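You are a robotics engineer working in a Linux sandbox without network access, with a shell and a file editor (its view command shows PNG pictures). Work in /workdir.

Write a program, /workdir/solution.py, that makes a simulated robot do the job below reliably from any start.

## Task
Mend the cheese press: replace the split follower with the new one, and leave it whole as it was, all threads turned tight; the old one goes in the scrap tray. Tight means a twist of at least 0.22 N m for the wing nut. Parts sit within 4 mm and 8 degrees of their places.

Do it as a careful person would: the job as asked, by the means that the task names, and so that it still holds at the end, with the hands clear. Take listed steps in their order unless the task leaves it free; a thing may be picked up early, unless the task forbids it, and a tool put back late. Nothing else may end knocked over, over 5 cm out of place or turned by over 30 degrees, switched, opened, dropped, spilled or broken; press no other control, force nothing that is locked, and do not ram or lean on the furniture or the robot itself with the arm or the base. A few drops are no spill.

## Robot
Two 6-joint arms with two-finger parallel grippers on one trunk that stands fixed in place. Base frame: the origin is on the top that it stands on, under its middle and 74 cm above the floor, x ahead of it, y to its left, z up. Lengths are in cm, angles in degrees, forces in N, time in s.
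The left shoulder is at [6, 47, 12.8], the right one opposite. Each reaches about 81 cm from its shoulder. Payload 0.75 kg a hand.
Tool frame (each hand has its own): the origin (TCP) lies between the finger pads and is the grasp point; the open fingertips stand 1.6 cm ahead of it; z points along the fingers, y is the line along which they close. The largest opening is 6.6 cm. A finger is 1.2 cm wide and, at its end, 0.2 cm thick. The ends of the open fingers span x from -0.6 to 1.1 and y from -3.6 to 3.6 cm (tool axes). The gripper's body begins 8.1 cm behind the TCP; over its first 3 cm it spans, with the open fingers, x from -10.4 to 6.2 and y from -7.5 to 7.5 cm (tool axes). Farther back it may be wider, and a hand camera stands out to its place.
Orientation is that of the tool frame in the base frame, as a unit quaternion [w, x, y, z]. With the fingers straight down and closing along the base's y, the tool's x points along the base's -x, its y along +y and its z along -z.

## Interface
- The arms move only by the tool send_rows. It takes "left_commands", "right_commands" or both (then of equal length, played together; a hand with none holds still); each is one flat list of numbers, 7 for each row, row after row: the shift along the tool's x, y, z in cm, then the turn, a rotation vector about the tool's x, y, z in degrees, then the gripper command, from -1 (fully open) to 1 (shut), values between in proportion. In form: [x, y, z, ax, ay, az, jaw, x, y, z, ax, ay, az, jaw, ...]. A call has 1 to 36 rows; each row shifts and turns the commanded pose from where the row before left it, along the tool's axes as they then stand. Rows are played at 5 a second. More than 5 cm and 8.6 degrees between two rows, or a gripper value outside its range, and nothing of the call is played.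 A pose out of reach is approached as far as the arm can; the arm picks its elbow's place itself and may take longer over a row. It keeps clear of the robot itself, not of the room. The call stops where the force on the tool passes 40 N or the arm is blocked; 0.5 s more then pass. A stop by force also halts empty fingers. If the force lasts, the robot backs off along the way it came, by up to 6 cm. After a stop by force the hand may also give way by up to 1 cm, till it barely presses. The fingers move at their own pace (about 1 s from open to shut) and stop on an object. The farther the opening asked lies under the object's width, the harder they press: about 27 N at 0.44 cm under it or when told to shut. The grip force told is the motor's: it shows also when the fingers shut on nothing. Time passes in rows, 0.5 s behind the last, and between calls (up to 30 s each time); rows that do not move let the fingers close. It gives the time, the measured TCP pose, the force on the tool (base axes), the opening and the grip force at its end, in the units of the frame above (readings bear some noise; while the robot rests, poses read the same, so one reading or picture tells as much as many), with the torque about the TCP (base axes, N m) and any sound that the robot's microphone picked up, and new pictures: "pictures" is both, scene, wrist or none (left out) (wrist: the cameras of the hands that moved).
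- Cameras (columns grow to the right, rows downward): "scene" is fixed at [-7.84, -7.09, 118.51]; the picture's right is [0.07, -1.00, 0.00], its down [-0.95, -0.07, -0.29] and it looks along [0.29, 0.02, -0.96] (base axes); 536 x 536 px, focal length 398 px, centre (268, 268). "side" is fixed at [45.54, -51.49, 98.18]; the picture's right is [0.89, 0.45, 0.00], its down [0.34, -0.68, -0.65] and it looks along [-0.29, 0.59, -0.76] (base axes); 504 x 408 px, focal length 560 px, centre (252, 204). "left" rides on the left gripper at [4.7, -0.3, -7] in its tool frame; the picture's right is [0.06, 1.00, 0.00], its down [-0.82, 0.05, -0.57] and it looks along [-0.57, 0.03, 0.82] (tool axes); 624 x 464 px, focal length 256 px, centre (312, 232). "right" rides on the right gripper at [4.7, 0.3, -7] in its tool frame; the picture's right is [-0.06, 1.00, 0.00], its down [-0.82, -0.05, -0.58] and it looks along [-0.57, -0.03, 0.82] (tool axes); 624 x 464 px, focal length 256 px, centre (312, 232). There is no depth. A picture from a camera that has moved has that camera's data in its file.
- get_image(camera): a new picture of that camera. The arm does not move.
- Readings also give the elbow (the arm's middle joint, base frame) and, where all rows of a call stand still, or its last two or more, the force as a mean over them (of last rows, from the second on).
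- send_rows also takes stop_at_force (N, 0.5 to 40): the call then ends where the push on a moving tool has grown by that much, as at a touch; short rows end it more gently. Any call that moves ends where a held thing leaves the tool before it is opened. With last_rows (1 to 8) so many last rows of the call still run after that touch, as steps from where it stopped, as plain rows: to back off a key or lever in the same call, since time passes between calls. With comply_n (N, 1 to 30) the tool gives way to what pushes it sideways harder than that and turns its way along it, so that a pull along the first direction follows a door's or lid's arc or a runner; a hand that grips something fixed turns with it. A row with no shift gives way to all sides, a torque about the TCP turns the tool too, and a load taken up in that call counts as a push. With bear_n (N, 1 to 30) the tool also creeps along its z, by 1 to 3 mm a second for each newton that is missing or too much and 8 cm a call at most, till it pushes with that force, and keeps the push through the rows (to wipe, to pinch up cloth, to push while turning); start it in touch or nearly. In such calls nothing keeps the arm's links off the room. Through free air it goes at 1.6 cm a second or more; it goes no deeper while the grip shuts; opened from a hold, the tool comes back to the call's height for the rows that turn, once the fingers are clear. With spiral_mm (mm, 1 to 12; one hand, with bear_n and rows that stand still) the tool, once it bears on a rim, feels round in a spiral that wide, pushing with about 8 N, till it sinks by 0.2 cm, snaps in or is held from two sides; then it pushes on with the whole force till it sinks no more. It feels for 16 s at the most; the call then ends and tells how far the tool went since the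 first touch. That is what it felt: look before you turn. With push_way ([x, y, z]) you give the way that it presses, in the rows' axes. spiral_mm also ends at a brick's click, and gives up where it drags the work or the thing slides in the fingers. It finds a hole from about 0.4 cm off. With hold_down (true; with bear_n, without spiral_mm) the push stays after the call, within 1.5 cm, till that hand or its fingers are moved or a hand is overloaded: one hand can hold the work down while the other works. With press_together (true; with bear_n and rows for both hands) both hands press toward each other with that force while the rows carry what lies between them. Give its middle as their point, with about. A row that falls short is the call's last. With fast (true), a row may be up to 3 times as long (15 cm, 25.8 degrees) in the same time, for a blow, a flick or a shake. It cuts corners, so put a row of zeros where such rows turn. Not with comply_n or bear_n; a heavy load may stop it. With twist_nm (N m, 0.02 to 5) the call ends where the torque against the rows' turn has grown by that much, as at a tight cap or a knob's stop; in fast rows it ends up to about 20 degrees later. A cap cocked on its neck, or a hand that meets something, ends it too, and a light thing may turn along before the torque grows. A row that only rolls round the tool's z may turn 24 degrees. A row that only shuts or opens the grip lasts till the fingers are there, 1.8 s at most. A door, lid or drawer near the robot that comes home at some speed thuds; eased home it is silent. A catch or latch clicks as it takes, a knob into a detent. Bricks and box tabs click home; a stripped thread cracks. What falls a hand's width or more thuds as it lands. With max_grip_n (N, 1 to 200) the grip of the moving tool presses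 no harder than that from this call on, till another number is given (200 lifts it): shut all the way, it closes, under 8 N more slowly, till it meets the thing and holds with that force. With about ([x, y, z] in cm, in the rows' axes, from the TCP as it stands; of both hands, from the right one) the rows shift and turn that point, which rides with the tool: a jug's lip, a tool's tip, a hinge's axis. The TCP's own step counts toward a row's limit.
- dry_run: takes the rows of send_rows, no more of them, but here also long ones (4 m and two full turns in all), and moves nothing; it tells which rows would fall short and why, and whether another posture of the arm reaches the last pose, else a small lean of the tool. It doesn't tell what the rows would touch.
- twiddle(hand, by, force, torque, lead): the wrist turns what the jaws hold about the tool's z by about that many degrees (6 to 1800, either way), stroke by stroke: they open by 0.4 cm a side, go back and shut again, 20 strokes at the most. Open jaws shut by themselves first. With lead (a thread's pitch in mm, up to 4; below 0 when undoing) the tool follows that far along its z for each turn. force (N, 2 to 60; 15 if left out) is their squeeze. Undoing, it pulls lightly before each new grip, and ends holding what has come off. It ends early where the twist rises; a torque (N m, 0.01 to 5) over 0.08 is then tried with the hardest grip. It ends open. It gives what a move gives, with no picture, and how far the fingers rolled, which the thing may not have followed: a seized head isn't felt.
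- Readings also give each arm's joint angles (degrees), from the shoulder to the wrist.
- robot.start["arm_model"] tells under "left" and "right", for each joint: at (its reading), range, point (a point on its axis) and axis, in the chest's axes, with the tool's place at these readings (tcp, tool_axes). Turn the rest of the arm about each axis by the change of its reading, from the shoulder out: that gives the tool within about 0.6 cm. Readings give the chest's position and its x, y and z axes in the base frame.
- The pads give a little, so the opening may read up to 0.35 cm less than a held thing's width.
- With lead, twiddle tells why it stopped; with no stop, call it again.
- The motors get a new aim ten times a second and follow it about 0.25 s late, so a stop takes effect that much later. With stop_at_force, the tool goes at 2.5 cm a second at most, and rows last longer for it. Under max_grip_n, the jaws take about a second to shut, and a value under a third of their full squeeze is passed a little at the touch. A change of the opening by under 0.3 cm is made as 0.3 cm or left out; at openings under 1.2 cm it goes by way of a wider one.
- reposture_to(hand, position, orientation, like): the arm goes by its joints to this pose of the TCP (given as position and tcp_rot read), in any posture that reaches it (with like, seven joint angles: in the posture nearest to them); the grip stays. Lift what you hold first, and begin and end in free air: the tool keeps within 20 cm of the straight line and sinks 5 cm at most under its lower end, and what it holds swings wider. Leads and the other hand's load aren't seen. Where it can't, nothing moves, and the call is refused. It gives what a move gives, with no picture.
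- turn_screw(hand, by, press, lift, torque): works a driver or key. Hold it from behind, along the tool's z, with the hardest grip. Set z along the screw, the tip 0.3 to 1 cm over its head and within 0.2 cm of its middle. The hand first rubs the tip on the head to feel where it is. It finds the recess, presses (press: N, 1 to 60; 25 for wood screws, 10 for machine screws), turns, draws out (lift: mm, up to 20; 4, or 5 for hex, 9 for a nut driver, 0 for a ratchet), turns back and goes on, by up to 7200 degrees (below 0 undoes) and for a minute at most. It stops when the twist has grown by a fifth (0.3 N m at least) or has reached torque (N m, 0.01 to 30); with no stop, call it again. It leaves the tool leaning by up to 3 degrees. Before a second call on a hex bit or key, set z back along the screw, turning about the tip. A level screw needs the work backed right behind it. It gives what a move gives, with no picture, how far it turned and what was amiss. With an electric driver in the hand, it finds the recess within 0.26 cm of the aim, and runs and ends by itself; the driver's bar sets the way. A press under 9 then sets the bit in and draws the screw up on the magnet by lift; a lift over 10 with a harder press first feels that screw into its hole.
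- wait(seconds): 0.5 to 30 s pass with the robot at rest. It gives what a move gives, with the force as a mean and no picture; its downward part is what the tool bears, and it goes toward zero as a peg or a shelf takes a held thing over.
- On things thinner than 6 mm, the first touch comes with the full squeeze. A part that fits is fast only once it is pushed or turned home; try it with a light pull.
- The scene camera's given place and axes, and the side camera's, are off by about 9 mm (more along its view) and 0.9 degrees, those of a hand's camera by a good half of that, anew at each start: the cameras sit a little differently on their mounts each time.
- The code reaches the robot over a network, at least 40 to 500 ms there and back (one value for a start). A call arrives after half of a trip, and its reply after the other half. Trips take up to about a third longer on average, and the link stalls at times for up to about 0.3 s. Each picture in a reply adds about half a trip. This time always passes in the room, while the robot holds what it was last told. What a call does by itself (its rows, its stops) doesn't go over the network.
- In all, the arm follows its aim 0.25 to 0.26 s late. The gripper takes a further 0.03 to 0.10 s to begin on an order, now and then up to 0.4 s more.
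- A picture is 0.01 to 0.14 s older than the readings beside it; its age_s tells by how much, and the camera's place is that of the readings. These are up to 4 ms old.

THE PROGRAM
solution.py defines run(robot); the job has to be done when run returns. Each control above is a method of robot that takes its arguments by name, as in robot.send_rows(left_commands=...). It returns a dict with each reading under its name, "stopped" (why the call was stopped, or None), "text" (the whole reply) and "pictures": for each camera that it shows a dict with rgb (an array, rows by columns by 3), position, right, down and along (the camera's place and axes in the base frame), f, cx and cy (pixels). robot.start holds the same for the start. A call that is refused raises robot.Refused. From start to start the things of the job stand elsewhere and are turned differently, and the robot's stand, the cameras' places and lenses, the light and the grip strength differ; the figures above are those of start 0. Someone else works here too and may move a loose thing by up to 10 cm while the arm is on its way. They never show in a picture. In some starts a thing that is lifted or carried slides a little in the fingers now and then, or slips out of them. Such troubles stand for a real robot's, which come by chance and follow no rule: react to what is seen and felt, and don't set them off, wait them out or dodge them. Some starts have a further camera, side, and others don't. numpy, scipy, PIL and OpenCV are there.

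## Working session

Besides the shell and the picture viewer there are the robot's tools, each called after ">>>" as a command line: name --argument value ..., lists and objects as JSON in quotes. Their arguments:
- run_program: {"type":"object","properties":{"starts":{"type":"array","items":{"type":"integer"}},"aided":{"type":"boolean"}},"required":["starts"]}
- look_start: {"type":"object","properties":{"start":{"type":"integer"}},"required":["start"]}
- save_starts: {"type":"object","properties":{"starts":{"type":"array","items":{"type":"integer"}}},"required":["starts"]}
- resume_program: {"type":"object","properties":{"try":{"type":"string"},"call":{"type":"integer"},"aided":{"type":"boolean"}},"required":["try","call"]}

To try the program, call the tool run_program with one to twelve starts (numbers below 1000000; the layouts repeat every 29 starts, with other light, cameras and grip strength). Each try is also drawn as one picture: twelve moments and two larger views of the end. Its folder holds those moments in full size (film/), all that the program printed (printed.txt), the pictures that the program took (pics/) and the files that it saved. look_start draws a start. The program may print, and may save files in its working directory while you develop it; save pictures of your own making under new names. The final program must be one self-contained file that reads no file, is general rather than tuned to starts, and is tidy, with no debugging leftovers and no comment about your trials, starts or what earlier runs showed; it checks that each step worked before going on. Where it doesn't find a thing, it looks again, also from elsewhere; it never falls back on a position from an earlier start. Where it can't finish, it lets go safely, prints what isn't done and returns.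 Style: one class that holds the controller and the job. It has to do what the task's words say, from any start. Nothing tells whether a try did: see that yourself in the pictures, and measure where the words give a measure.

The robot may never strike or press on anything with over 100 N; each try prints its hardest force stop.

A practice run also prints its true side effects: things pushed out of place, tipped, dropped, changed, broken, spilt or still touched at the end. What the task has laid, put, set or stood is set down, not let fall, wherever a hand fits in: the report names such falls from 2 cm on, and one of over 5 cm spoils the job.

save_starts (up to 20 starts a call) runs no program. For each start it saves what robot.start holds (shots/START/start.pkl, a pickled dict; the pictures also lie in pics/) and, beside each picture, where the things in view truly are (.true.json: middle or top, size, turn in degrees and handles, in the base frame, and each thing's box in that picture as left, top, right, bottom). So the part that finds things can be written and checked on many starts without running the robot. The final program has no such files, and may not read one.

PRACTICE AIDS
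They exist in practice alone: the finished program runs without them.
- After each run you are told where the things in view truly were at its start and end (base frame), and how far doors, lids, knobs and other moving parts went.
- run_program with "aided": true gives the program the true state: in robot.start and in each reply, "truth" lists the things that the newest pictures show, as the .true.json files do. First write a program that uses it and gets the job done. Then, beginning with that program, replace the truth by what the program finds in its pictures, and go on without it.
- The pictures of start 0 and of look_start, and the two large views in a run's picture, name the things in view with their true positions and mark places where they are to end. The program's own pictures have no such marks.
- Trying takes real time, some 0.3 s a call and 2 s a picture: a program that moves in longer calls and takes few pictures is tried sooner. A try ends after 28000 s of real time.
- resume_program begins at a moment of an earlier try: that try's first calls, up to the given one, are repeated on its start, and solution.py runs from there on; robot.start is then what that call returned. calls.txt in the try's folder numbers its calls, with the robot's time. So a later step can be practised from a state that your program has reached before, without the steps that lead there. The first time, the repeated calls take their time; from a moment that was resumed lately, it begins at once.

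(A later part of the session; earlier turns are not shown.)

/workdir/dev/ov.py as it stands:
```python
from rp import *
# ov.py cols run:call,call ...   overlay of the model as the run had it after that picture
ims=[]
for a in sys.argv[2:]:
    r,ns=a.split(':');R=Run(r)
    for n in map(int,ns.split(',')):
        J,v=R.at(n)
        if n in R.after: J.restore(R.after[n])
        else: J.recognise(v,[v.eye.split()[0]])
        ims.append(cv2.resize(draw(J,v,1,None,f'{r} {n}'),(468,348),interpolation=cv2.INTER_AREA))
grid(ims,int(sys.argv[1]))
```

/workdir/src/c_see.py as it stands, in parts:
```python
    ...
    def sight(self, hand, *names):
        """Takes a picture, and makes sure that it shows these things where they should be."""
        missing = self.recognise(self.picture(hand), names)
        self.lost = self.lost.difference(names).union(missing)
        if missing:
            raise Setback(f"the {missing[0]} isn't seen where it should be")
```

>>> run_program --starts '[1042,1043,1044,1051,1052,1054,1059,1060,1061,1062,1063,1064]' --aided true

```text
start 1042: the program ran to its end; ended at 1618 s after 636 calls; force stops 1, the hardest at 44 N; side effects: none; picture: runs/038_start1042/film.png
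truly, at the start (base frame, cm): press base middle [16.5, 8.0, 9.3], turned 87.0 degrees; whey pan middle [16.5, 8.0, 3.8], turned 87.0 degrees; cheese mould middle [16.5, 8.0, 7.4], turned 87.0 degrees; new follower middle [24.8, -16.6, 1.6], turned -14.0 degrees; pusher block middle [16.5, 8.0, 12.7], turned 87.0 degrees; press bar middle [16.5, 8.0, 16.1], turned 87.0 degrees; wing nut middle [15.9, -2.0, 18.2], turned 87.0 degrees; wing nut middle [17.1, 18.0, 18.2], turned 87.0 degrees; split follower middle [16.5, 8.0, 10.5], turned 87.0 degrees; scrap top [4.0, -18.0, 0.4], turned 90.0 degrees
truly, at the end (base frame, cm): press base middle [16.5, 8.0, 9.3], turned 86.0 degrees; whey pan middle [16.7, 7.9, 3.8], turned 86.0 degrees; cheese mould middle [17.0, 7.6, 7.4], turned 86.0 degrees; new follower middle [24.8, -16.6, 1.6], turned -14.0 degrees; pusher block middle [27.1, 42.6, 2.4], turned -166.0 degrees; press bar middle [-0.6, 19.9, 0.9], turned 61.0 degrees; wing nut middle [18.0, -27.9, 1.2], turned -119.0 degrees; wing nut middle [18.9, 36.9, 1.2], turned -65.0 degrees; split follower middle [17.0, 7.7, 10.5], turned 88.0 degrees; scrap top [4.0, -18.0, 0.4], turned 90.0 degrees

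start 1043: the program ran to its end; ended at 804 s after 352 calls; force stops 0; side effects: cp block on the floor; picture: runs/038_start1043/film.png
truly, at the start (base frame, cm): press base middle [18.1, 16.3, 9.3], turned 75.0 degrees; whey pan middle [18.1, 16.3, 3.8], turned 75.0 degrees; cheese mould middle [18.1, 16.3, 7.4], turned 75.0 degrees; new follower middle [29.9, -14.4, 1.6], turned 17.0 degrees; pusher block middle [18.1, 16.3, 12.7], turned 75.0 degrees; press bar middle [18.1, 16.3, 16.1], turned 75.0 degrees; wing nut middle [15.6, 6.6, 18.2], turned 75.0 degrees; wing nut middle [20.7, 25.9, 18.2], turned 75.0 degrees; split follower middle [18.1, 16.3, 10.5], turned 75.0 degrees; scrap top [9.0, -23.0, 0.4], turned 90.0 degrees
truly, at the end (base frame, cm): press base middle [18.1, 16.3, 9.3], turned 75.0 degrees; whey pan middle [18.1, 16.3, 3.8], turned 75.0 degrees; cheese mould middle [18.0, 16.2, 7.4], turned 76.0 degrees; new follower middle [29.9, -14.4, 1.6], turned 17.0 degrees; pusher block middle [97.2, 15.5, -71.5], turned -12.0 degrees; press bar middle [29.1, 46.9, 0.9], turned 105.0 degrees; wing nut middle [23.0, 41.0, 1.2], turned -45.0 degrees; wing nut middle [4.4, 28.3, 1.2], turned -91.0 degrees; split follower middle [17.8, 16.2, 10.5], turned 77.0 degrees; scrap top [9.0, -23.0, 0.4], turned 90.0 degrees; scrap tray middle [9.0, -23.0, 1.3], turned 90.0 degrees

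start 1044: the program ran to its end; ended at 1356 s after 462 calls; force stops 0; side effects: none; picture: runs/038_start1044/film.png
truly, at the start (base frame, cm): press base middle [10.6, 21.1, 9.3], turned 28.0 degrees; whey pan middle [10.6, 21.1, 3.8], turned 28.0 degrees; cheese mould middle [10.6, 21.1, 7.4], turned 28.0 degrees; new follower middle [25.0, -5.3, 1.6], turned -116.0 degrees; pusher block middle [10.6, 21.1, 12.7], turned 28.0 degrees; press bar middle [10.6, 21.1, 16.1], turned 28.0 degrees; wing nut middle [1.8, 16.3, 18.2], turned 28.0 degrees; wing nut middle [19.4, 25.8, 18.2], turned 28.0 degrees; split follower middle [10.6, 21.1, 10.5], turned 28.0 degrees; scrap top [4.0, -18.0, 0.4], turned 90.0 degrees
truly, at the end (base frame, cm): press base middle [10.6, 21.1, 9.3], turned 29.0 degrees; whey pan middle [10.6, 21.1, 3.8], turned 29.0 degrees; cheese mould middle [10.4, 21.2, 7.4], turned 29.0 degrees; new follower middle [25.0, -5.3, 1.6], turned -116.0 degrees; pusher block middle [8.3, 23.1, 13.6], turned 35.0 degrees; press bar middle [25.7, 37.6, 0.9], turned 105.0 degrees; wing nut middle [26.6, 54.7, 1.2], turned 149.0 degrees; wing nut middle [23.5, 9.8, 1.2], turned 120.0 degrees; split follower middle [10.4, 21.4, 10.5], turned 32.0 degrees; scrap top [4.0, -18.0, 0.4], turned 90.0 degrees

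start 1051: the program ran to its end; ended at 1812 s after 705 calls; force stops 0; side effects: cp block was dropped, not set down; picture: runs/038_start1051/film.png
truly, at the start (base frame, cm): press base middle [12.0, 20.8, 9.3], turned 48.0 degrees; whey pan middle [12.0, 20.8, 3.8], turned 48.0 degrees; cheese mould middle [12.0, 20.8, 7.4], turned 48.0 degrees; new follower middle [23.5, -6.5, 1.6], turned 6.0 degrees; pusher block middle [12.0, 20.8, 12.7], turned 48.0 degrees; press bar middle [12.0, 20.8, 16.1], turned 48.0 degrees; wing nut middle [5.3, 13.4, 18.2], turned 48.0 degrees; wing nut middle [18.7, 28.2, 18.2], turned 48.0 degrees; split follower middle [12.0, 20.8, 10.5], turned 48.0 degrees; scrap top [4.0, -18.0, 0.4], turned 90.0 degrees
truly, at the end (base frame, cm): press base middle [12.0, 20.9, 9.3], turned 48.0 degrees; whey pan middle [12.0, 20.9, 3.8], turned 48.0 degrees; cheese mould middle [12.0, 20.9, 7.4], turned 48.0 degrees; new follower middle [24.0, -6.7, 1.6], turned 7.0 degrees; pusher block middle [12.1, 20.8, 12.7], turned 88.0 degrees; press bar middle [26.2, 38.3, 0.9], turned 106.0 degrees; wing nut middle [27.3, 15.6, 1.2], turned -44.0 degrees; wing nut middle [-2.3, 31.3, 1.2], turned 60.0 degrees; split follower middle [12.0, 20.9, 10.5], turned 48.0 degrees; scrap top [4.0, -18.0, 0.4], turned 90.0 degrees; leaflet middle [-23.8, 8.7, 13.3], turned 90.0 degrees; scrap tray middle [4.0, -18.0, 1.3], turned 90.0 degrees

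start 1052: the program ran to its end; ended at 1195 s after 389 calls; force stops 0; side effects: none; picture: runs/038_start1052/film.png
truly, at the start (base frame, cm): press base middle [9.8, 20.5, 9.3], turned 26.0 degrees; whey pan middle [9.8, 20.5, 3.8], turned 26.0 degrees; cheese mould middle [9.8, 20.5, 7.4], turned 26.0 degrees; new follower middle [20.4, -2.0, 1.6], turned 10.0 degrees; pusher block middle [9.8, 20.5, 12.7], turned 26.0 degrees; press bar middle [9.8, 20.5, 16.1], turned 26.0 degrees; wing nut middle [0.7, 16.2, 18.2], turned 26.0 degrees; wing nut middle [18.8, 24.8, 18.2], turned 26.0 degrees; split follower middle [9.8, 20.5, 10.5], turned 26.0 degrees; scrap top [4.0, -18.0, 0.4], turned 90.0 degrees
truly, at the end (base frame, cm): press base middle [9.7, 20.5, 9.3], turned 25.0 degrees; whey pan middle [9.7, 20.5, 3.8], turned 25.0 degrees; cheese mould middle [9.7, 20.5, 7.4], turned 25.0 degrees; new follower middle [20.4, -2.0, 1.6], turned 10.0 degrees; pusher block middle [12.5, 19.3, 12.9], turned 164.0 degrees; press bar middle [25.3, 37.2, 0.9], turned 106.0 degrees; wing nut middle [28.9, 49.2, 1.2], turned -90.0 degrees; wing nut middle [23.0, 55.0, 1.2], turned 166.0 degrees; split follower middle [9.5, 20.6, 10.5], turned 25.0 degrees; scrap top [4.0, -18.0, 0.4], turned 90.0 degrees

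start 1054: the program ran to its end; ended at 832 s after 327 calls; force stops 5, the hardest at 54 N; side effects: none; picture: runs/038_start1054/film.png
truly, at the start (base frame, cm): press base middle [1.3, -20.8, 9.3], turned -98.0 degrees; whey pan middle [1.3, -20.8, 3.8], turned -98.0 degrees; cheese mould middle [1.3, -20.8, 7.4], turned -98.0 degrees; new follower middle [-16.8, 10.6, 1.6], turned 40.0 degrees; pusher block middle [1.3, -20.8, 12.7], turned -98.0 degrees; press bar middle [1.3, -20.8, 16.1], turned -98.0 degrees; wing nut middle [2.6, -10.9, 18.2], turned -98.0 degrees; wing nut middle [0.0, -30.7, 18.2], turned -98.0 degrees; split follower middle [1.3, -20.8, 10.5], turned -98.0 degrees; scrap top [1.0, 23.0, 0.4], turned -90.0 degrees; leaflet middle [24.8, 19.2, 13.3], turned -94.0 degrees
truly, at the end (base frame, cm): press base middle [1.3, -20.8, 9.3], turned -98.0 degrees; whey pan middle [1.3, -20.8, 3.8], turned -98.0 degrees; cheese mould middle [1.3, -20.8, 7.4], turned -98.0 degrees; new follower middle [-16.8, 10.6, 1.6], turned 40.0 degrees; pusher block middle [-2.3, -20.0, 13.3], turned -107.0 degrees; press bar middle [24.3, -24.0, 0.9], turned -135.0 degrees; wing nut middle [23.2, -37.3, 1.2], turned 29.0 degrees; wing nut middle [29.3, -31.0, 1.2], turned 45.0 degrees; split follower middle [1.2, -20.8, 10.5], turned -98.0 degrees; scrap top [1.0, 23.0, 0.4], turned -90.0 degrees; leaflet middle [24.8, 19.2, 13.3], turned -94.0 degrees

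start 1059: the program ran to its end; ended at 688 s after 352 calls; force stops 0; side effects: none; picture: runs/038_start1059/film.png
truly, at the start (base frame, cm): press base middle [11.2, 22.1, 9.3], turned 158.0 degrees; whey pan middle [11.2, 22.1, 3.8], turned 158.0 degrees; cheese mould middle [11.2, 22.1, 7.4], turned 158.0 degrees; new follower middle [25.2, -22.9, 1.6], turned -75.0 degrees; pusher block middle [11.2, 22.1, 12.7], turned 158.0 degrees; press bar middle [11.2, 22.1, 16.1], turned 158.0 degrees; wing nut middle [20.5, 18.4, 18.2], turned 158.0 degrees; wing nut middle [2.0, 25.9, 18.2], turned 158.0 degrees; split follower middle [11.2, 22.1, 10.5], turned 158.0 degrees; scrap top [4.0, -18.0, 0.4], turned 90.0 degrees
truly, at the end (base frame, cm): press base middle [11.3, 22.2, 9.3], turned 158.0 degrees; whey pan middle [11.3, 22.2, 3.8], turned 158.0 degrees; cheese mould middle [11.3, 22.2, 7.4], turned 158.0 degrees; new follower middle [25.2, -22.9, 1.6], turned -75.0 degrees; pusher block middle [14.2, 32.3, 2.4], turned 159.0 degrees; press bar middle [28.2, 2.3, 0.9], turned 91.0 degrees; wing nut middle [24.6, 29.9, 0.9], turned -21.0 degrees; wing nut middle [23.4, 42.0, 1.2], turned -11.0 degrees; split follower middle [11.3, 22.2, 10.5], turned 158.0 degrees; scrap top [4.0, -18.0, 0.4], turned 90.0 degrees

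start 1060: the program ran to its end; ended at 1895 s after 714 calls; force stops 0; side effects: none; picture: runs/038_start1060/film.png
truly, at the start (base frame, cm): press base middle [16.1, 21.6, 9.3], turned 80.0 degrees; whey pan middle [16.1, 21.6, 3.8], turned 80.0 degrees; cheese mould middle [16.1, 21.6, 7.4], turned 80.0 degrees; new follower middle [29.3, -25.3, 1.6], turned 151.0 degrees; pusher block middle [16.1, 21.6, 12.7], turned 80.0 degrees; press bar middle [16.1, 21.6, 16.1], turned 80.0 degrees; wing nut middle [14.4, 11.8, 18.2], turned 80.0 degrees; wing nut middle [17.8, 31.5, 18.2], turned 80.0 degrees; split follower middle [16.1, 21.6, 10.5], turned 80.0 degrees; scrap top [9.0, -23.0, 0.4], turned 90.0 degrees
truly, at the end (base frame, cm): press base middle [16.1, 21.6, 9.3], turned 80.0 degrees; whey pan middle [16.1, 21.6, 3.8], turned 80.0 degrees; cheese mould middle [16.1, 21.6, 7.4], turned 80.0 degrees; new follower middle [29.3, -25.3, 1.6], turned 151.0 degrees; pusher block middle [-1.7, 26.9, 2.4], turned -43.0 degrees; press bar middle [30.9, 7.4, 0.9], turned 90.0 degrees; wing nut middle [23.4, 46.3, 1.2], turned 30.0 degrees; wing nut middle [26.6, 39.3, 1.2], turned -179.0 degrees; split follower middle [16.1, 21.6, 10.5], turned 80.0 degrees; scrap top [9.0, -23.0, 0.4], turned 90.0 degrees; scrap tray middle [9.0, -23.0, 1.3], turned 90.0 degrees

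start 1061: the program ran to its end; ended at 1117 s after 564 calls; force stops 0; side effects: none; picture: runs/038_start1061/film.png
truly, at the start (base frame, cm): press base middle [19.6, 8.3, 9.3], turned 77.0 degrees; whey pan middle [19.6, 8.3, 3.8], turned 77.0 degrees; cheese mould middle [19.6, 8.3, 7.4], turned 77.0 degrees; new follower middle [25.0, -16.5, 1.6], turned 36.0 degrees; pusher block middle [19.6, 8.3, 12.7], turned 77.0 degrees; press bar middle [19.6, 8.3, 16.1], turned 77.0 degrees; wing nut middle [17.3, -1.4, 18.2], turned 77.0 degrees; wing nut middle [21.8, 18.0, 18.2], turned 77.0 degrees; split follower middle [19.6, 8.3, 10.5], turned 77.0 degrees; scrap top [4.0, -18.0, 0.4], turned 90.0 degrees
truly, at the end (base frame, cm): press base middle [19.5, 8.3, 9.3], turned 77.0 degrees; whey pan middle [19.5, 8.3, 3.8], turned 77.0 degrees; cheese mould middle [19.5, 8.3, 7.4], turned 77.0 degrees; new follower middle [25.0, -16.5, 1.6], turned 36.0 degrees; pusher block middle [22.0, 35.9, 2.4], turned 88.0 degrees; press bar middle [3.4, 19.9, 0.9], turned 46.0 degrees; wing nut middle [21.7, -28.2, 1.2], turned -165.0 degrees; wing nut middle [17.8, 32.2, 1.2], turned 150.0 degrees; split follower middle [19.4, 8.4, 10.5], turned 78.0 degrees; scrap top [4.0, -18.0, 0.4], turned 90.0 degrees

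start 1062: the program ran to its end; ended at 1370 s after 741 calls; force stops 0; side effects: cp block was dropped, not set down; picture: runs/038_start1062/film.png
truly, at the start (base frame, cm): press base middle [22.8, 19.4, 9.3], turned 104.0 degrees; whey pan middle [22.8, 19.4, 3.8], turned 104.0 degrees; cheese mould middle [22.8, 19.4, 7.4], turned 104.0 degrees; new follower middle [26.9, -7.9, 1.6], turned 86.0 degrees; pusher block middle [22.8, 19.4, 12.7], turned 104.0 degrees; press bar middle [22.8, 19.4, 16.1], turned 104.0 degrees; wing nut middle [25.2, 9.7, 18.2], turned 104.0 degrees; wing nut middle [20.4, 29.1, 18.2], turned 104.0 degrees; split follower middle [22.8, 19.4, 10.5], turned 104.0 degrees; scrap top [9.0, -18.0, 0.4], turned 90.0 degrees
truly, at the end (base frame, cm): press base middle [22.8, 19.4, 9.3], turned 104.0 degrees; whey pan middle [22.8, 19.4, 3.8], turned 104.0 degrees; cheese mould middle [22.8, 19.4, 7.4], turned 104.0 degrees; new follower middle [26.9, -7.9, 1.6], turned 86.0 degrees; pusher block middle [22.9, 19.3, 12.7], turned 0.0 degrees; press bar middle [3.9, 20.0, 0.9], turned 119.0 degrees; wing nut middle [26.9, 40.6, 1.2], turned 14.0 degrees; wing nut middle [25.4, 48.0, 1.2], turned -32.0 degrees; split follower middle [22.9, 19.3, 10.5], turned 104.0 degrees; scrap top [9.0, -18.0, 0.4], turned 90.0 degrees; scrap tray middle [9.0, -18.0, 1.3], turned 90.0 degrees

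start 1063: the program ran to its end; ended at 1349 s after 578 calls; force stops 0; side effects: cp block on the floor; picture: runs/038_start1063/film.png
truly, at the start (base frame, cm): press base middle [9.9, 21.2, 9.3], turned 127.0 degrees; whey pan middle [9.9, 21.2, 3.8], turned 127.0 degrees; cheese mould middle [9.9, 21.2, 7.4], turned 127.0 degrees; new follower middle [23.7, -4.3, 1.6], turned -56.0 degrees; pusher block middle [9.9, 21.2, 12.7], turned 127.0 degrees; press bar middle [9.9, 21.2, 16.1], turned 127.0 degrees; wing nut middle [15.9, 13.2, 18.2], turned 127.0 degrees; wing nut middle [4.0, 29.2, 18.2], turned 127.0 degrees; split follower middle [9.9, 21.2, 10.5], turned 127.0 degrees; scrap top [4.0, -18.0, 0.4], turned 90.0 degrees
truly, at the end (base frame, cm): press base middle [9.9, 21.2, 9.3], turned 127.0 degrees; whey pan middle [9.9, 21.2, 3.8], turned 127.0 degrees; cheese mould middle [9.9, 21.2, 7.4], turned 127.0 degrees; new follower middle [23.7, -4.3, 1.6], turned -56.0 degrees; pusher block middle [7.5, 109.3, -71.6], turned -135.0 degrees; press bar middle [24.5, 33.0, 0.9], turned 105.0 degrees; wing nut middle [25.6, 6.2, 1.2], turned -1.0 degrees; wing nut middle [23.6, 51.8, 1.2], turned 13.0 degrees; split follower middle [9.9, 21.2, 10.5], turned 126.0 degrees; scrap top [4.0, -18.0, 0.4], turned 90.0 degrees

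start 1064: the program ran to its end; ended at 1365 s after 684 calls; force stops 0; side effects: cp block was dropped, not set down; picture: runs/038_start1064/film.png
truly, at the start (base frame, cm): press base middle [15.8, 20.2, 9.3], turned 108.0 degrees; whey pan middle [15.8, 20.2, 3.8], turned 108.0 degrees; cheese mould middle [15.8, 20.2, 7.4], turned 108.0 degrees; new follower middle [20.1, -14.4, 1.6], turned -85.0 degrees; pusher block middle [15.8, 20.2, 12.7], turned 108.0 degrees; press bar middle [15.8, 20.2, 16.1], turned 108.0 degrees; wing nut middle [18.9, 10.7, 18.2], turned 108.0 degrees; wing nut middle [12.6, 29.7, 18.2], turned 108.0 degrees; split follower middle [15.8, 20.2, 10.5], turned 108.0 degrees; scrap top [4.0, -18.0, 0.4], turned 90.0 degrees
truly, at the end (base frame, cm): press base middle [15.8, 20.2, 9.3], turned 108.0 degrees; whey pan middle [15.8, 20.2, 3.8], turned 109.0 degrees; cheese mould middle [15.8, 20.2, 7.4], turned 109.0 degrees; new follower middle [20.1, -14.4, 1.6], turned -85.0 degrees; pusher block middle [-5.8, 6.0, 2.4], turned -19.0 degrees; press bar middle [-4.0, 23.9, 0.9], turned 117.0 degrees; wing nut middle [23.8, 40.2, 1.2], turned -30.0 degrees; wing nut middle [23.8, 48.2, 1.2], turned -30.0 degrees; split follower middle [15.8, 20.0, 10.5], turned 108.0 degrees; scrap top [4.0, -18.0, 0.4], turned 90.0 degrees
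```

```bash
cd /workdir; for d in runs/038*; do echo "== $d"; grep -E "^(DROP|SOUGHT|BROUGHT|!!!!)|TAKE.*block" $d/printed.txt | sed 's/ where it should be//; s/!!!! //' | cut -c1-150 | head -60; done > /tmp/o.txt; wc /tmp/o.txt; grep -E "==|DROP|BROUGHT.*block|Unfinished|CRASH" /tmp/o.txt
```

```text
  445  5758 29900 /tmp/o.txt
== runs/038_start1042
DROP 241 block row 12 from [16.28 23.46 22.69] to ([32.0, 45.0, 2.4], 'tilt', 91, [-0.9, 5.7], 'press', [38.0, -12.9])
BROUGHT 400 block table  | block [ 0.65 -0.27 -0.01]
DROP 410 block row 11 from [17.22 20.77 22.49] to ([14.5, 30.0, 2.4], 'tilt', 90, [-0.1, 4.9], 'press', [21.8, 3.5])
BROUGHT 505 block press  | block [ 0.3  -0.22  0.01]
DROP 520 block row 7 from [16.54 18.08 22.61] to ([10.4, 16.2, 5.4], 'tilt', 90, [2.7, 8.2], 'press', [7.8, 6.7])
Unfinished 628 the block isn't seen
== runs/038_start1043
DROP 231 block row 10 from [ 3.35 21.78 22.23] to ([7.9, 21.1, 2.5], 'tilt', 0, [0.0, 5.0], 'press', [2.0, 11.1])
BROUGHT 258 block table  | block [ 0.03 -0.09 -0.01]
DROP 268 block row 6 from [28.9   5.63 16.74] to ([97.2, 15.5, -71.5], 'tilt', 0, [-74.0, -69.0], 'press', [19.7, -76.6])
Unfinished 350 the block can't be brought to the press
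== runs/038_start1044
DROP 239 block row 12 from [-2.88 31.13  7.72] to ([-3.8, 26.5, 2.4], 'tilt', 90, [-1.0, 5.8], 'press', [-10.0, 11.7])
BROUGHT 296 block table  | block [ 0.14 -0.08 -0.01]
DROP 307 block row 13 from [11.27 22.82 16.81] to ([8.3, 23.1, 13.6], 'tilt', 48, [9.7, 17.5], 'press', [-1.0, 2.9])
Unfinished 460 the block can't be brought to the press
== runs/038_start1051
DROP 227 block row 12 from [11.07 -5.05 12.33] to ([23.3, 14.9, 2.5], 'tilt', 0, [0.0, 5.0], 'press', [3.1, -12.4])
BROUGHT 274 block table  | block [-0.59 -0.44 -0.  ]
DROP 285 block row 6 from [10.83 -1.47 17.34] to ([9.6, -2.0, 2.5], 'tilt', 0, [0.0, 5.0], 'press', [-18.6, -13.5])
BROUGHT 323 block press  | block [-0.34 -0.29  0.02]
DROP 335 block row 11 from [11.03 -5.18 14.38] to ([19.6, 7.7, 2.5], 'tilt', 180, [0.0, 5.0], 'press', [-4.7, -14.5])
BROUGHT 409 block table  | block [-0.56 -0.46 -0.01]
DROP 419 block row 5 from [10.95 -3.22 15.63] to ([24.1, 9.1, 2.4], 'tilt', 90, [-0.9, 5.7], 'press', [-0.7, -16.9])
BROUGHT 523 block press  | block [-0.3  -0.23  0.02]
DROP 535 block row 4 from [11.78 11.41 15.53] to ([18.1, -12.3, 2.4], 'tilt', 90, [0.0, 4.8], 'press', [-20.6, -26.7])
BROUGHT 629 block table  | block [-0.03 -0.22 -0.02]
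DROP 644 block row 4 from [11.06 -4.79 15.34] to ([14.7, 2.3, 2.4], 'tilt', 90, [-0.3, 5.1], 'press', [-12.0, -14.5])
BROUGHT 705 block press  | block [-0.13 -0.24  0.03]
== runs/038_start1052
DROP 224 block row 7 from [ 9.35 15.21 16.48] to ([12.5, 19.3, 12.9], 'tilt', 94, [9.5, 16.4], 'press', [2.0, -2.3])
Unfinished 387 the block can't be brought to the table
== runs/038_start1054
DROP 230 block row 2 from [  5.27 -21.08  16.35] to ([-2.3, -20.0, 13.3], 'tilt', 70, [10.2, 16.5], 'press', [-0.3, -3.7])
Unfinished 325 the block can't be brought to the table
== runs/038_start1059
DROP 232 block row 5 from [20.5  29.05 16.48] to ([25.7, 32.5, 2.5], 'tilt', 180, [0.0, 5.0], 'press', [-9.5, -14.9])
BROUGHT 326 block table  | block [ 0.75 -0.21 -0.01]
DROP 337 block row 11 from [25.78 41.75 16.75] to ([14.2, 32.3, 2.4], 'tilt', 90, [-1.0, 5.8], 'press', [1.1, -10.5])
Unfinished 350 the block can't be brought to the press
== runs/038_start1060
DROP 230 block row 3 from [12.02 20.7  16.38] to ([-10.0, 28.5, 2.5], 'tilt', 0, [0.0, 5.0], 'press', [2.3, 26.9])
BROUGHT 326 block table  | block [-0.19 -0.49 -0.01]
DROP 336 block row 5 from [-0.07 19.91 17.06] to ([-0.4, 23.9, 2.5], 'tilt', 0, [0.0, 5.0], 'press', [-0.6, 16.6])
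BROUGHT 367 block press  | block [ 0.05 -0.68  0.03]
DROP 378 block row 7 from [ 7.57 19.4  16.44] to ([-14.9, 23.8, 2.4], 'tilt', 90, [-0.5, 5.3], 'press', [-3.2, 30.9])
Unfinished 712 the block can't be brought to the table
== runs/038_start1061
DROP 244 block row 2 from [15.46  9.99 16.27] to ([19.3, 8.4, 12.7], 'tilt', 0, [10.2, 15.2], 'press', [0.0, 0.3])
BROUGHT 280 block table  | block [ 0.31 -0.04 -0.02]
DROP 292 block row 6 from [ 0.   27.38 16.81] to ([2.4, 29.1, 2.4], 'tilt', 90, [-1.0, 5.8], 'press', [16.4, 21.3])
BROUGHT 376 block press  | block [ 0.34  0.02 -0.01]
DROP 389 block row 13 from [ 0.09 25.62 16.03] to ([-10.8, 30.6, 2.4], 'tilt', 90, [-0.8, 5.6], 'press', [14.9, 34.5])
Unfinished 561 the block slipped out of the fingers
== runs/038_start1062
DROP 230 block row 10 from [ 7.05 28.92 14.04] to ([11.6, 19.0, 2.4], 'tilt', 90, [0.0, 4.8], 'press', [2.3, 11.0])
BROUGHT 416 block table  | block [-0.03  0.72 -0.  ]
DROP 426 block row 3 from [23.95 56.09 14.54] to ([20.0, 54.7, 2.4], 'tilt', 90, [-0.4, 5.3], 'press', [34.9, -5.8])
BROUGHT 528 block press  | block [0.27 0.34 0.03]
DROP 539 block row 9 from [31.   37.96 16.33] to ([30.1, 33.8, 2.5], 'tilt', 0, [0.0, 5.0], 'press', [12.2, -10.6])
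BROUGHT 565 block table  | block [-0.06  0.72 -0.02]
DROP 575 block row 9 from [29.13 48.78 16.83] to ([22.4, 42.4, 2.5], 'tilt', 180, [0.0, 5.0], 'press', [22.4, -5.2])
BROUGHT 656 block press  | block [0.36 0.42 0.02]
DROP 667 block row 2 from [26.15 23.5  16.48] to ([22.9, 19.3, 12.7], 'tilt', 0, [10.2, 15.2], 'press', [-0.1, -0.1])
== runs/038_start1063
DROP 238 block row 3 from [ 7.49 21.37 19.52] to ([9.7, 21.1, 12.7], 'tilt', 0, [10.2, 15.2], 'press', [0.0, 0.2])
BROUGHT 270 block table  | block [-0.17 -0.28 -0.03]
DROP 280 block row 2 from [-9.95 30.13 10.43] to ([-8.1, 35.5, 2.4], 'tilt', 90, [-0.6, 5.4], 'press', [22.3, 5.8])
BROUGHT 370 block press  | block [ 0.13 -0.14  0.05]
DROP 382 block row 6 from [ 1.14 22.02 19.5 ] to ([-5.2, 32.7, 2.4], 'tilt', 90, [-0.4, 5.3], 'press', [18.3, 5.1])
BROUGHT 490 block table  | block [-0.16 -0.33 -0.01]
DROP 501 block row 7 from [-7.86 26.42 16.9 ] to ([-8.5, 93.1, -71.6], 'tilt', 90, [-74.5, -68.7], 'press', [68.5, -28.6])
Unfinished 576 the block can't be brought to the press
== runs/038_start1064
DROP 240 block row 9 from [-0.66 18.11 19.3 ] to ([2.9, 22.1, 2.4], 'tilt', 90, [-0.4, 5.2], 'press', [5.8, 11.7])
BROUGHT 372 block table  | block [-0.02  0.07 -0.02]
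DROP 384 block row 7 from [-15.88  26.16  10.11] to ([-12.6, 26.3, 2.5], 'tilt', 0, [0.0, 5.0], 'press', [14.6, 25.1])
BROUGHT 416 block press  | block [-0.04 -0.21  0.01]
DROP 428 block row 8 from [ 1.34 17.77 19.25] to ([4.2, 17.8, 2.5], 'tilt', 0, [0.0, 5.0], 'press', [1.3, 11.8])
BROUGHT 454 block table  | block [-0.15  0.08  0.  ]
DROP 464 block row 6 from [-15.76  25.99  19.84] to ([-11.7, 38.6, 2.4], 'tilt', 90, [-1.0, 5.8], 'press', [26.0, 20.5])
BROUGHT 549 block press  | block [-0.04 -0.14 -0.03]
DROP 560 block row 4 from [ 9.71 18.1  19.39] to ([15.8, 20.1, 16.0], 'tilt', 0, [13.5, 18.5], 'press', [-0.1, 0.0])
BROUGHT 662 block table  | block [-0.12  0.04 -0.01]
```

```bash
cd /workdir; show(){ echo "== $1"; grep -E "^(DROP|SOUGHT|BROUGHT|!!!!)|TAKE.*block|STOP" runs/038_start$1/printed.txt | sed 's/ where it should be//; s/!!!! //' | awk -v a=$2 '{n=($1+0>0)?$1:$2} n+0>=a' | cut -c1-190; }; show 1054 225; show 1042 515; show 1059 330; show 1060 370; show 1061 385
```

```text
== 1054
Setback 230 the block slipped out of the fingers
DROP 230 block row 2 from [  5.27 -21.08  16.35] to ([-2.3, -20.0, 13.3], 'tilt', 70, [10.2, 16.5], 'press', [-0.3, -3.7])
SOUGHT 236  | base [-0.44  0.09 -0.05] y0.3 None [  0.86 -20.71  -0.  ]
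Setback 294 the right hand was held up on its way
308 t774 look_for/reach/travel/dropping r 12 [ 39.57 -25.29  28.97] F [4.9 2.8 8.5] Tz 0.0 w 6.6 STOP stopped in row 5 (right hand): the force on the tool passed its limit at 54 N (the readi
Setback 308 the right hand was held up on its way
310 t779 look_for/reach/travel/dropping r 16 [ 38.83 -24.3   29.18] F [3.9 4.2 7.6] Tz -0.09 w 6.6 STOP stopped in row 4 (right hand): the force on the tool passed its limit at 47 N (the rea
Setback 310 the right hand was held up on its way
314 t791 look_for/reach/travel/dropping r 13 [ 38.12 -23.35  28.97] F [7.8 6.  9.8] Tz -0.11 w 6.6 STOP stopped in row 5 (right hand): the force on the tool passed its limit at 42 N (the rea
Setback 314 the right hand was held up on its way
316 t796 look_for/reach/travel/dropping r 12 [ 37.86 -21.02  29.1 ] F [3.5 5.4 8. ] Tz -0.32 w 6.6 STOP stopped in row 5 (right hand): the force on the tool passed its limit at 45 N (the rea
Setback 316 the right hand was held up on its way
323 t822 look_for/reach/travel/dropping l 23 [35.28 46.08 33.76] F [4.7 1.8 8.4] Tz -0.11 w 6.6 STOP stopped in row 9 (left hand): the force on the tool passed its limit at 50 N (the reading
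Setback 323 the left hand was held up on its way
SOUGHT 325  | block [ 43.82  37.11 -10.8 ] tilt 0.0/70 None [41.52 17.11  0.  ]
Unfinished 325 the block can't be brought to the table
== 1042
Setback 520 the block slipped out of the fingers
DROP 520 block row 7 from [16.54 18.08 22.61] to ([10.4, 16.2, 5.4], 'tilt', 90, [2.7, 8.2], 'press', [7.8, 6.7])
SOUGHT 526  | base [ 0.3  -0.28 -0.05] y-0.4 None [16.8   7.72 -0.  ]
SOUGHT 568  | block [ 0.47 -0.1  -0.08] tilt 90.0/90 None [10.31 18.54  5.32]
TAKE 568 block ('left', 270, -14) (-14, 0) to None [27. 39.  0.] tilt 90
SOUGHT 593  | block [ 0.68 -0.48  0.02] tilt 90.0/90 None [26.06 38.99  2.42]
TAKE 593 block ('left', 270, 0) (0, 0) to None [15. 29.  0.] tilt 90
Setback 607 the block isn't seen
Setback 610 the block isn't seen
Setback 613 the block isn't seen
Setback 616 the block isn't seen
Setback 619 the block isn't seen
Setback 622 the block isn't seen
Setback 625 the block isn't seen
Setback 628 the block isn't seen
Unfinished 628 the block isn't seen
633 t1610 let_go/lower/move/dropping l 6 [25.78 42.44  2.94] F [-2.9  1.3 -1.1] Tz 0.1 w 4.7 STOP stopped in row 5 (left hand): the force on the tool passed its limit at 44 N (the readings a
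== 1059
Setback 337 the block slipped out of the fingers
DROP 337 block row 11 from [25.78 41.75 16.75] to ([14.2, 32.3, 2.4], 'tilt', 90, [-1.0, 5.8], 'press', [1.1, -10.5])
SOUGHT 350  | block [0.28 0.08 0.02] tilt 90.0/90 None [15.41 34.7   2.42]
Unfinished 350 the block can't be brought to the press
== 1060
Setback 378 the block slipped out of the fingers
DROP 378 block row 7 from [ 7.57 19.4  16.44] to ([-14.9, 23.8, 2.4], 'tilt', 90, [-0.5, 5.3], 'press', [-3.2, 30.9])
SOUGHT 384  | base [ 0.04 -0.56 -0.04] y0.1 None [16.15 21.04  0.01]
SOUGHT 449  | block [-0.05  0.03 -0.  ] tilt 90.5/90 None [-12.47  24.14   2.42]
TAKE 449 block ('left', 180, 0) (0, 0) to None [-3. 25.  0.] tilt 90
SOUGHT 472  | block [ 0.34 -0.2  -0.  ] tilt 90.5/90 None [-1.99 24.3   2.42]
TAKE 472 block ('left', 180, 0) (0, 0) to None [-3. 25.  0.] tilt 91
SOUGHT 495  | block [1.06 0.04 0.02] tilt 90.0/90 None [ 1.34 25.28  2.42]
TAKE 495 block ('left', 180, 31) (-31, 0) to None [-3. 25.  0.] tilt 90
Setback 497 the block isn't seen
SOUGHT 503  | block [ 0.48 -0.34  0.02] tilt 90.0/90 None [-2.67 24.97  2.42]
TAKE 503 block ('left', 180, 0) (0, 0) to None [-3. 25.  0.] tilt 90
SOUGHT 526  | block [ 0.5  -0.25  0.02] tilt 90.0/90 None [-2.95 25.17  2.42]
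TAKE 526 block ('left', 180, 0) (0, 0) to None [-3. 25.  0.] tilt 90
SOUGHT 549  | block [ 0.66 -0.24  0.02] tilt 90.0/90 None [-2.49 24.68  2.42]
TAKE 549 block ('left', 180, 0) (0, 0) to None [-3. 25.  0.] tilt 90
SOUGHT 572  | block [ 0.69 -0.23  0.02] tilt 90.0/90 None [-3.16 25.39  2.42]
TAKE 572 block ('left', 180, 0) (0, 0) to None [-3. 25.  0.] tilt 90
SOUGHT 595  | block [ 0.73 -0.24  0.02] tilt 90.0/90 None [-2.11 24.37  2.42]
TAKE 595 block ('left', 180, 0) (0, 0) to None [-3. 25.  0.] tilt 90
SOUGHT 618  | block [ 0.74 -0.26  0.02] tilt 90.0/90 None [-2.81 25.06  2.42]
TAKE 618 block ('left', 180, 0) (0, 0) to None [-3. 25.  0.] tilt 90
SOUGHT 642  | block [ 0.7  -0.24  0.02] tilt 90.0/90 None [-2.74 24.97  2.42]
TAKE 642 block ('left', 180, 0) (0, 0) to None [-3. 25.  0.] tilt 90
SOUGHT 665  | block [ 0.74 -0.15  0.02] tilt 90.0/90 None [-2.8  25.05  2.42]
TAKE 665 block ('left', 180, 0) (0, 0) to None [-3. 25.  0.] tilt 90
SOUGHT 688  | block [ 0.85 -0.19  0.02] tilt 90.0/90 None [-2.9  25.22  2.42]
TAKE 688 block ('left', 180, 0) (0, 0) to None [-3. 25.  0.] tilt 90
SOUGHT 712  | block [ 0.86 -0.17  0.02] tilt 90.0/90 None [-2.58 24.93  2.42]
Unfinished 712 the block can't be brought to the table
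== 1061
Setback 389 the block slipped out of the fingers
DROP 389 block row 13 from [ 0.09 25.62 16.03] to ([-10.8, 30.6, 2.4], 'tilt', 90, [-0.8, 5.6], 'press', [14.9, 34.5])
SOUGHT 396  | block [  5.68 -12.74   0.02] tilt 90.0/90 None [-7.03 19.47  2.42]
TAKE 396 block ('left', 0, -31) (31, 0) to None [26. 36.  0.] tilt 90
Setback 398 the block isn't seen
SOUGHT 404  | block [ 0.27 -0.1   0.02] tilt 90.0/90 None [-12.02  32.51   2.42]
TAKE 404 block ('left', 180, -14) (-14, 0) to None [26. 36.  0.] tilt 90
Setback 416 the block isn't seen
Setback 419 the block isn't seen
SOUGHT 433  | block [ 0.28 -0.05  0.02] tilt 90.0/90 None [-11.92  32.15   2.42]
TAKE 433 block ('left', 180, -14) (-14, 0) to None [26. 36.  0.] tilt 90
Setback 446 the block isn't seen
Setback 449 the block isn't seen
SOUGHT 465  | block [ 0.29 -0.12  0.02] tilt 90.0/90 None [-11.72  32.27   2.42]
TAKE 465 block ('left', 180, -14) (-14, 0) to None [26. 36.  0.] tilt 90
Setback 484 the block isn't seen
Setback 487 the block isn't seen
SOUGHT 503  | block [ 0.28 -0.16  0.02] tilt 90.0/90 None [-11.73  32.23   2.42]
TAKE 503 block ('left', 180, -14) (-14, 0) to None [26. 36.  0.] tilt 90
SOUGHT 527  | block [ 0.36 -0.02  0.02] tilt 90.0/90 None [25.96 36.06  2.42]
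TAKE 527 block ('left', 180, 0) (0, 0) to None [26. 36.  0.] tilt 90
SOUGHT 551  | block [ 0.32 -0.05  0.02] tilt 90.0/90 None [26.02 36.05  2.42]
TAKE 551 block ('left', 180, 0) (0, 0) to None [26. 36.  0.] tilt 90
561 t1110 put/reach/travel/dropping l 15 [24.   37.01  9.75] F [ 0.2  0.2 -1.3] Tz -0.05 w 0.0 STOP stopped in row 5 (left hand): the held thing left the tool; the commanded pose is now the 
Setback 561 the block slipped out of the fingers
Unfinished 561 the block slipped out of the fingers
```

```bash
cd /workdir/dev; export OMP_NUM_THREADS=1; grep -E "^ *(FIT|SEARCH|[0-9]+ t)" ../runs/038_start1042/printed.txt | awk '{n=($1+0>0)?$1:$2} n>=593 && n<=610' | cut -c1-220; grep -E "^ *(FIT|SEARCH|[0-9]+ t)" ../runs/038_start1061/printed.txt | awk '{n=($1+0>0)?$1:$2} n>=404 && n<=426' | cut -c1-220; cat lq.py; ls ../runs/038_start1054/pics | head -8
```

```text
594 t1534 take/reach/travel/dropping l 12 [25.18 42.29 10.39] F [ 5.1 -2.5 -0.1] Tz 0.03 w 6.6 
  FIT 595 bring/take {'block': 0.49, 'first ': 0.0, 'left': 1.0}  | block [ 0.66 -0.53  0.02] tilt 90.0/90 | first nut [ 3.27 -4.93  0.01] y6.0
  FIT 595 bring/take/refit {'block': 0.47, 'first ': 0.0, 'left': 1.0}  | block [ 0.64 -0.54  0.02] tilt 90.0/90 | first nut [ 3.27 -4.94  0.01] y6.0
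597 t1537 bring/take/move/dropping l 4 [25.17 42.21  7.63] F [ 5.4 -1.2  1.3] Tz 0.01 w 6.6 
  FIT 598 bring/take {'block': 0.32, 'first ': 0.0, 'left': 1.0}  | block [ 0.62 -0.52  0.02] tilt 90.0/90 | first nut [ 3.25 -4.93  0.01] y6.0
  FIT 598 bring/take/refit {'block': 0.31, 'first ': 0.0, 'left': 1.0}  | block [ 0.62 -0.52  0.02] tilt 90.0/90 | first nut [ 3.25 -4.93  0.01] y6.0
  SEARCH 598 bring/take/search_nearby block 0.32  | block [ 0.62 -0.52  0.03] tilt 90.0/90 | base [ 0.38 -0.37 -0.06] y-0.4
599 t1542 take/settle/move/dropping l 5 [25.09 42.35  3.34] F [-5.4  1.7  1.5] Tz 0.09 w 6.6 
600 t1543 take/settle/move/dropping l 3 [25.27 42.25  3.47] F [-1.3  0.1 -2.1] Tz 0.06 w 6.6 
601 t1544 take/settle/move/dropping l 3 [25.23 42.32  3.46] F [ 6.6 -1.5  0.3] Tz 0.1 w 6.6 
602 t1546 take/settle/move/dropping l 3 [25.15 42.23  3.45] F [ 1.1  0.3 -2.3] Tz 0.01 w 6.6 
603 t1548 bring/take/grip/dropping l 2 [25.13 42.2   3.47] F [-1.9 -0.1 -0.4] Tz -0.02 w 4.73 
  FIT 604 bring/take {'block': 0.3, 'first ': 0.0, 'left': 0.44}  | block [ 0.7  -0.56  0.02] tilt 90.0/91 | first nut [ 3.27 -4.93  0.01] y6.0
  FIT 604 bring/take/refit {'block': 0.3, 'first ': 0.0, 'left': 0.48}  | block [ 0.7  -0.56  0.02] tilt 90.0/91 | first nut [ 3.27 -4.93  0.01] y6.0
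  SEARCH 604 bring/take/search_nearby block 0.30  | block [ 0.69 -0.56  0.01] tilt 90.0/91 | base [ 0.38 -0.37 -0.06] y-0.4
605 t1552 take/rise/move/dropping l 7 [25.1  42.24  5.38] F [-2.5  0.9 -2.4] Tz 0.02 w 4.73 
606 t1556 put/reach/travel/dropping l 13 [14.84 32.56  7.02] F [-0.3 -1.9  0.4] Tz 0.08 w 4.73 
  FIT 607 bring/put {'base': 0.68, 'block': 0.22, 'first ': 0.0, 'left': 0.6}  | base [ 0.38 -0.34 -0.06] y-0.3 | block [ 0.51 -0.33  0.15] tilt 89.2/91 | first nut [ 3.29 -4.93  0.01] y6.0
  FIT 607 bring/put/refit {'base': 0.68, 'block': 0.19, 'first ': 0.0, 'left': 0.62}  | base [ 0.38 -0.33 -0.06] y-0.3 | block [ 0.5  -0.31  0.08] tilt 89.9/91 | first nut [ 3.28 -4.93  0.01] y6.0
  SEARCH 607 bring/put/search_nearby block 0.26  | block [ 0.58 -0.42  0.34] tilt 89.8/91 | base [ 0.38 -0.34 -0.06] y-0.3
608 t1560 back_off/rise/move/dropping l 7 [14.95 32.72 10.95] F [-2.   1.1 -1.7] Tz 0.03 w 4.73 
609 t1562 put/reach/travel/dropping l 6 [14.67 32.52  7.  ] F [1.4 0.5 1.1] Tz 0.03 w 4.73 
  FIT 610 bring/put {'base': 0.4, 'block': 0.16, 'first ': 0.0, 'left': 0.45}  | base [ 0.38 -0.33 -0.06] y-0.4 | block [ 0.52 -0.36 -0.05] tilt 89.4/91 | first nut [ 3.29 -4.93  0.01] y6.0
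  FIT 610 bring/put/refit {'base': 0.4, 'block': 0.16, 'first ': 0.0, 'left': 0.46}  | base [ 0.38 -0.33 -0.06] y-0.4 | block [ 0.53 -0.36 -0.06] tilt 89.3/91 | first nut [ 3.29 -4.93  0.01] y6.0
  SEARCH 610 bring/put/search_nearby block 0.32  | block [ 0.44 -0.32  0.25] tilt 89.6/91 | base [ 0.38 -0.32 -0.06] y-0.4
405 t776 take/reach/travel/dropping l 21 [-10.82  30.78  10.39] F [-5.9 -2.5  2.8] Tz 0.11 w 6.56 
  FIT 406 bring/take {'block': 0.98, 'left': 1.0}  | block [ 0.25 -0.18  0.02] tilt 90.0/90
408 t778 bring/take/move/dropping l 4 [-10.72  30.62   7.41] F [-2.5 -1.2 -0.6] Tz -0.07 w 6.56 
  FIT 409 bring/take {'block': 0.9, 'left': 1.0}  | block [ 0.22 -0.22  0.02] tilt 90.0/90
410 t780 take/settle/move/dropping l 5 [-10.76  30.82   3.38] F [-0.2 -0.2 -1. ] Tz -0.01 w 6.56 
411 t781 bring/take/grip/dropping l 2 [-10.77  30.84   3.38] F [-1.  -1.1  1. ] Tz 0.15 w 4.68 
  FIT 412 bring/take {'block': 0.59, 'left': 1.0}  | block [ 0.3  -0.2   0.02] tilt 90.0/90
  FIT 412 bring/take/refit {'block': 0.59, 'left': 1.0}  | block [ 0.3  -0.2   0.02] tilt 90.0/90
413 t784 take/rise/move/dropping l 7 [-10.49  30.9    5.17] F [ 0.1 -0.1 -4.8] Tz 0.0 w 4.68 
414 t792 put/reach/travel/dropping l 36 [15.43 27.46 27.68] F [-1.   3.1 -2.5] Tz 0.01 w 4.68 
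415 t797 put/reach/travel/dropping l 23 [23.62 36.25  6.49] F [-2.2  0.4  3.3] Tz -0.04 w 4.68 
  FIT 416 bring/put {'base': 0.37, 'block': 0.18, 'first ': 0.82, 'left': 0.8}  | base [ 0.29 -0.36 -0.07] y0.2 | block [ 0.3   0.   -0.06] tilt 89.6/92 | first nut [0.34 0.02 0.03] y1.3
  FIT 416 bring/put/refit {'base': 0.37, 'block': 0.18, 'first ': 0.82, 'left': 0.82}  | base [ 0.29 -0.35 -0.07] y0.2 | block [ 0.31  0.01 -0.07] tilt 89.8/92 | first nut [0.34 0.02 0.03] y1.3
  SEARCH 416 bring/put/search_nearby block 0.18  | block [ 0.28  0.01 -0.12] tilt 88.9/92 | base [ 0.29 -0.36 -0.07] y0.2
417 t801 back_off/rise/move/dropping l 7 [23.41 36.3  10.16] F [ 0.2 -0.7 -3.7] Tz -0.05 w 4.68 
418 t803 put/reach/travel/dropping l 6 [23.96 36.2   6.79] F [-3.6  2.8  0. ] Tz 0.0 w 4.68 
  FIT 419 bring/put {'base': 0.39, 'block': 0.17, 'first ': 0.76, 'left': 0.86}  | base [ 0.28 -0.39 -0.07] y0.1 | block [0.38 0.04 0.03] tilt 90.9/91 | first nut [ 0.36 -0.01  0.03] y1.8
  FIT 419 bring/put/refit {'base': 0.39, 'block': 0.17, 'first ': 0.79, 'left': 0.87}  | base [ 0.28 -0.39 -0.07] y0.1 | block [0.39 0.05 0.02] tilt 91.1/91 | first nut [ 0.36 -0.01  0.03] y1.8
  SEARCH 419 bring/put/search_nearby block 0.34  | block [ 0.35  0.03 -1.51] tilt 90.2/91 | base [ 0.28 -0.39 -0.07] y0.1
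420 t806 back_off/rise/move/dropping l 6 [23.85 36.2  10.79] F [ 0.  -0.6 -4.3] Tz -0.02 w 4.68 
421 t814 put/reach/travel/dropping l 36 [-2.2  25.77 25.56] F [-3.2 -5.8  4. ] Tz 0.04 w 4.68 
422 t818 put/reach/travel/dropping l 19 [-10.2   30.7    6.48] F [2.  2.2 1.8] Tz 0.09 w 4.68 
  FIT 423 bring/put {'block': 0.42, 'left': 0.89}  | block [ 0.28 -0.2  -0.02] tilt 89.5/91
  FIT 423 bring/put/refit {'block': 0.42, 'left': 0.92}  | block [ 0.28 -0.2  -0.03] tilt 89.7/91
  SEARCH 423 bring/put/search_nearby block 0.58  | block [ 0.39 -0.19 -1.6 ] tilt 89.0/91 | base [ 0.34  0.01 -0.07] y0.1
424 t821 put/lower/move/dropping l 5 [-10.79  30.96   5.56] F [ 0.2  0.5 -0.1] Tz 0.02 w 4.68 
425 t823 put/lower/move/dropping l 4 [-10.68  30.83   4.85] F [ 2.6  0.5 -0.6] Tz -0.05 w 4.68 
  FIT 426 bring/put {'block': 0.56, 'left': 0.67}  | block [ 0.38 -0.17 -1.54] tilt 89.9/91
  FIT 426 bring/put/refit {'block': 0.58, 'left': 0.63}  | block [ 0.54 -0.06 -1.53] tilt 89.7/91
  SEARCH 426 bring/put/search_nearby block 0.61  | block [ 0.49 -0.09 -1.36] tilt 89.6/91 | base [ 0.34  0.01 -0.07] y0.1
"""lq.py cols run:call,call -> grid of the program's pictures by call number"""
import sys,glob,cv2,numpy as np
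ims=[]
for a in sys.argv[2:]:
    r,ks=a.split(':')
    for k in ks.split(','):
        f=glob.glob('/workdir/runs/%s/pics/%03d_*.png'%(r,int(k)))[0]
        im=cv2.resize(cv2.imread(f),(468,348));cv2.putText(im,f.split('/')[-1],(5,18),0,.55,(0,255,255),1);ims.append(im)
c=int(sys.argv[1]);ims+=[ims[0]*0]*(-len(ims)%c)
cv2.imwrite('/tmp/a.png',np.vstack([np.hstack(ims[i:i+c]) for i in range(0,len(ims),c)]))
000_left.json
000_left.png
000_right.json
000_right.png
000_scene.json
000_scene.png
000_side.json
000_side.png
```

```bash
cd /workdir/dev; export OMP_NUM_THREADS=1; python3 ov.py 4 038_start1042:595,598,604,607 038_start1061:412,416,423,426 038_start1060:497 038_start1054:309,311,324; python3 - <<'EOF'
import cv2,numpy as np
a=cv2.imread('/workdir/runs/038_start1054/pics/000_scene.png');b=cv2.imread('/workdir/runs/038_start1054/pics/000_side.png');c=cv2.imread('/workdir/runs/038_start1042/pics/000_scene.png')
cv2.imwrite('/tmp/b.png',np.hstack([a,cv2.resize(b,(662,536)),c]))
EOF
```

```text
(no output)
```

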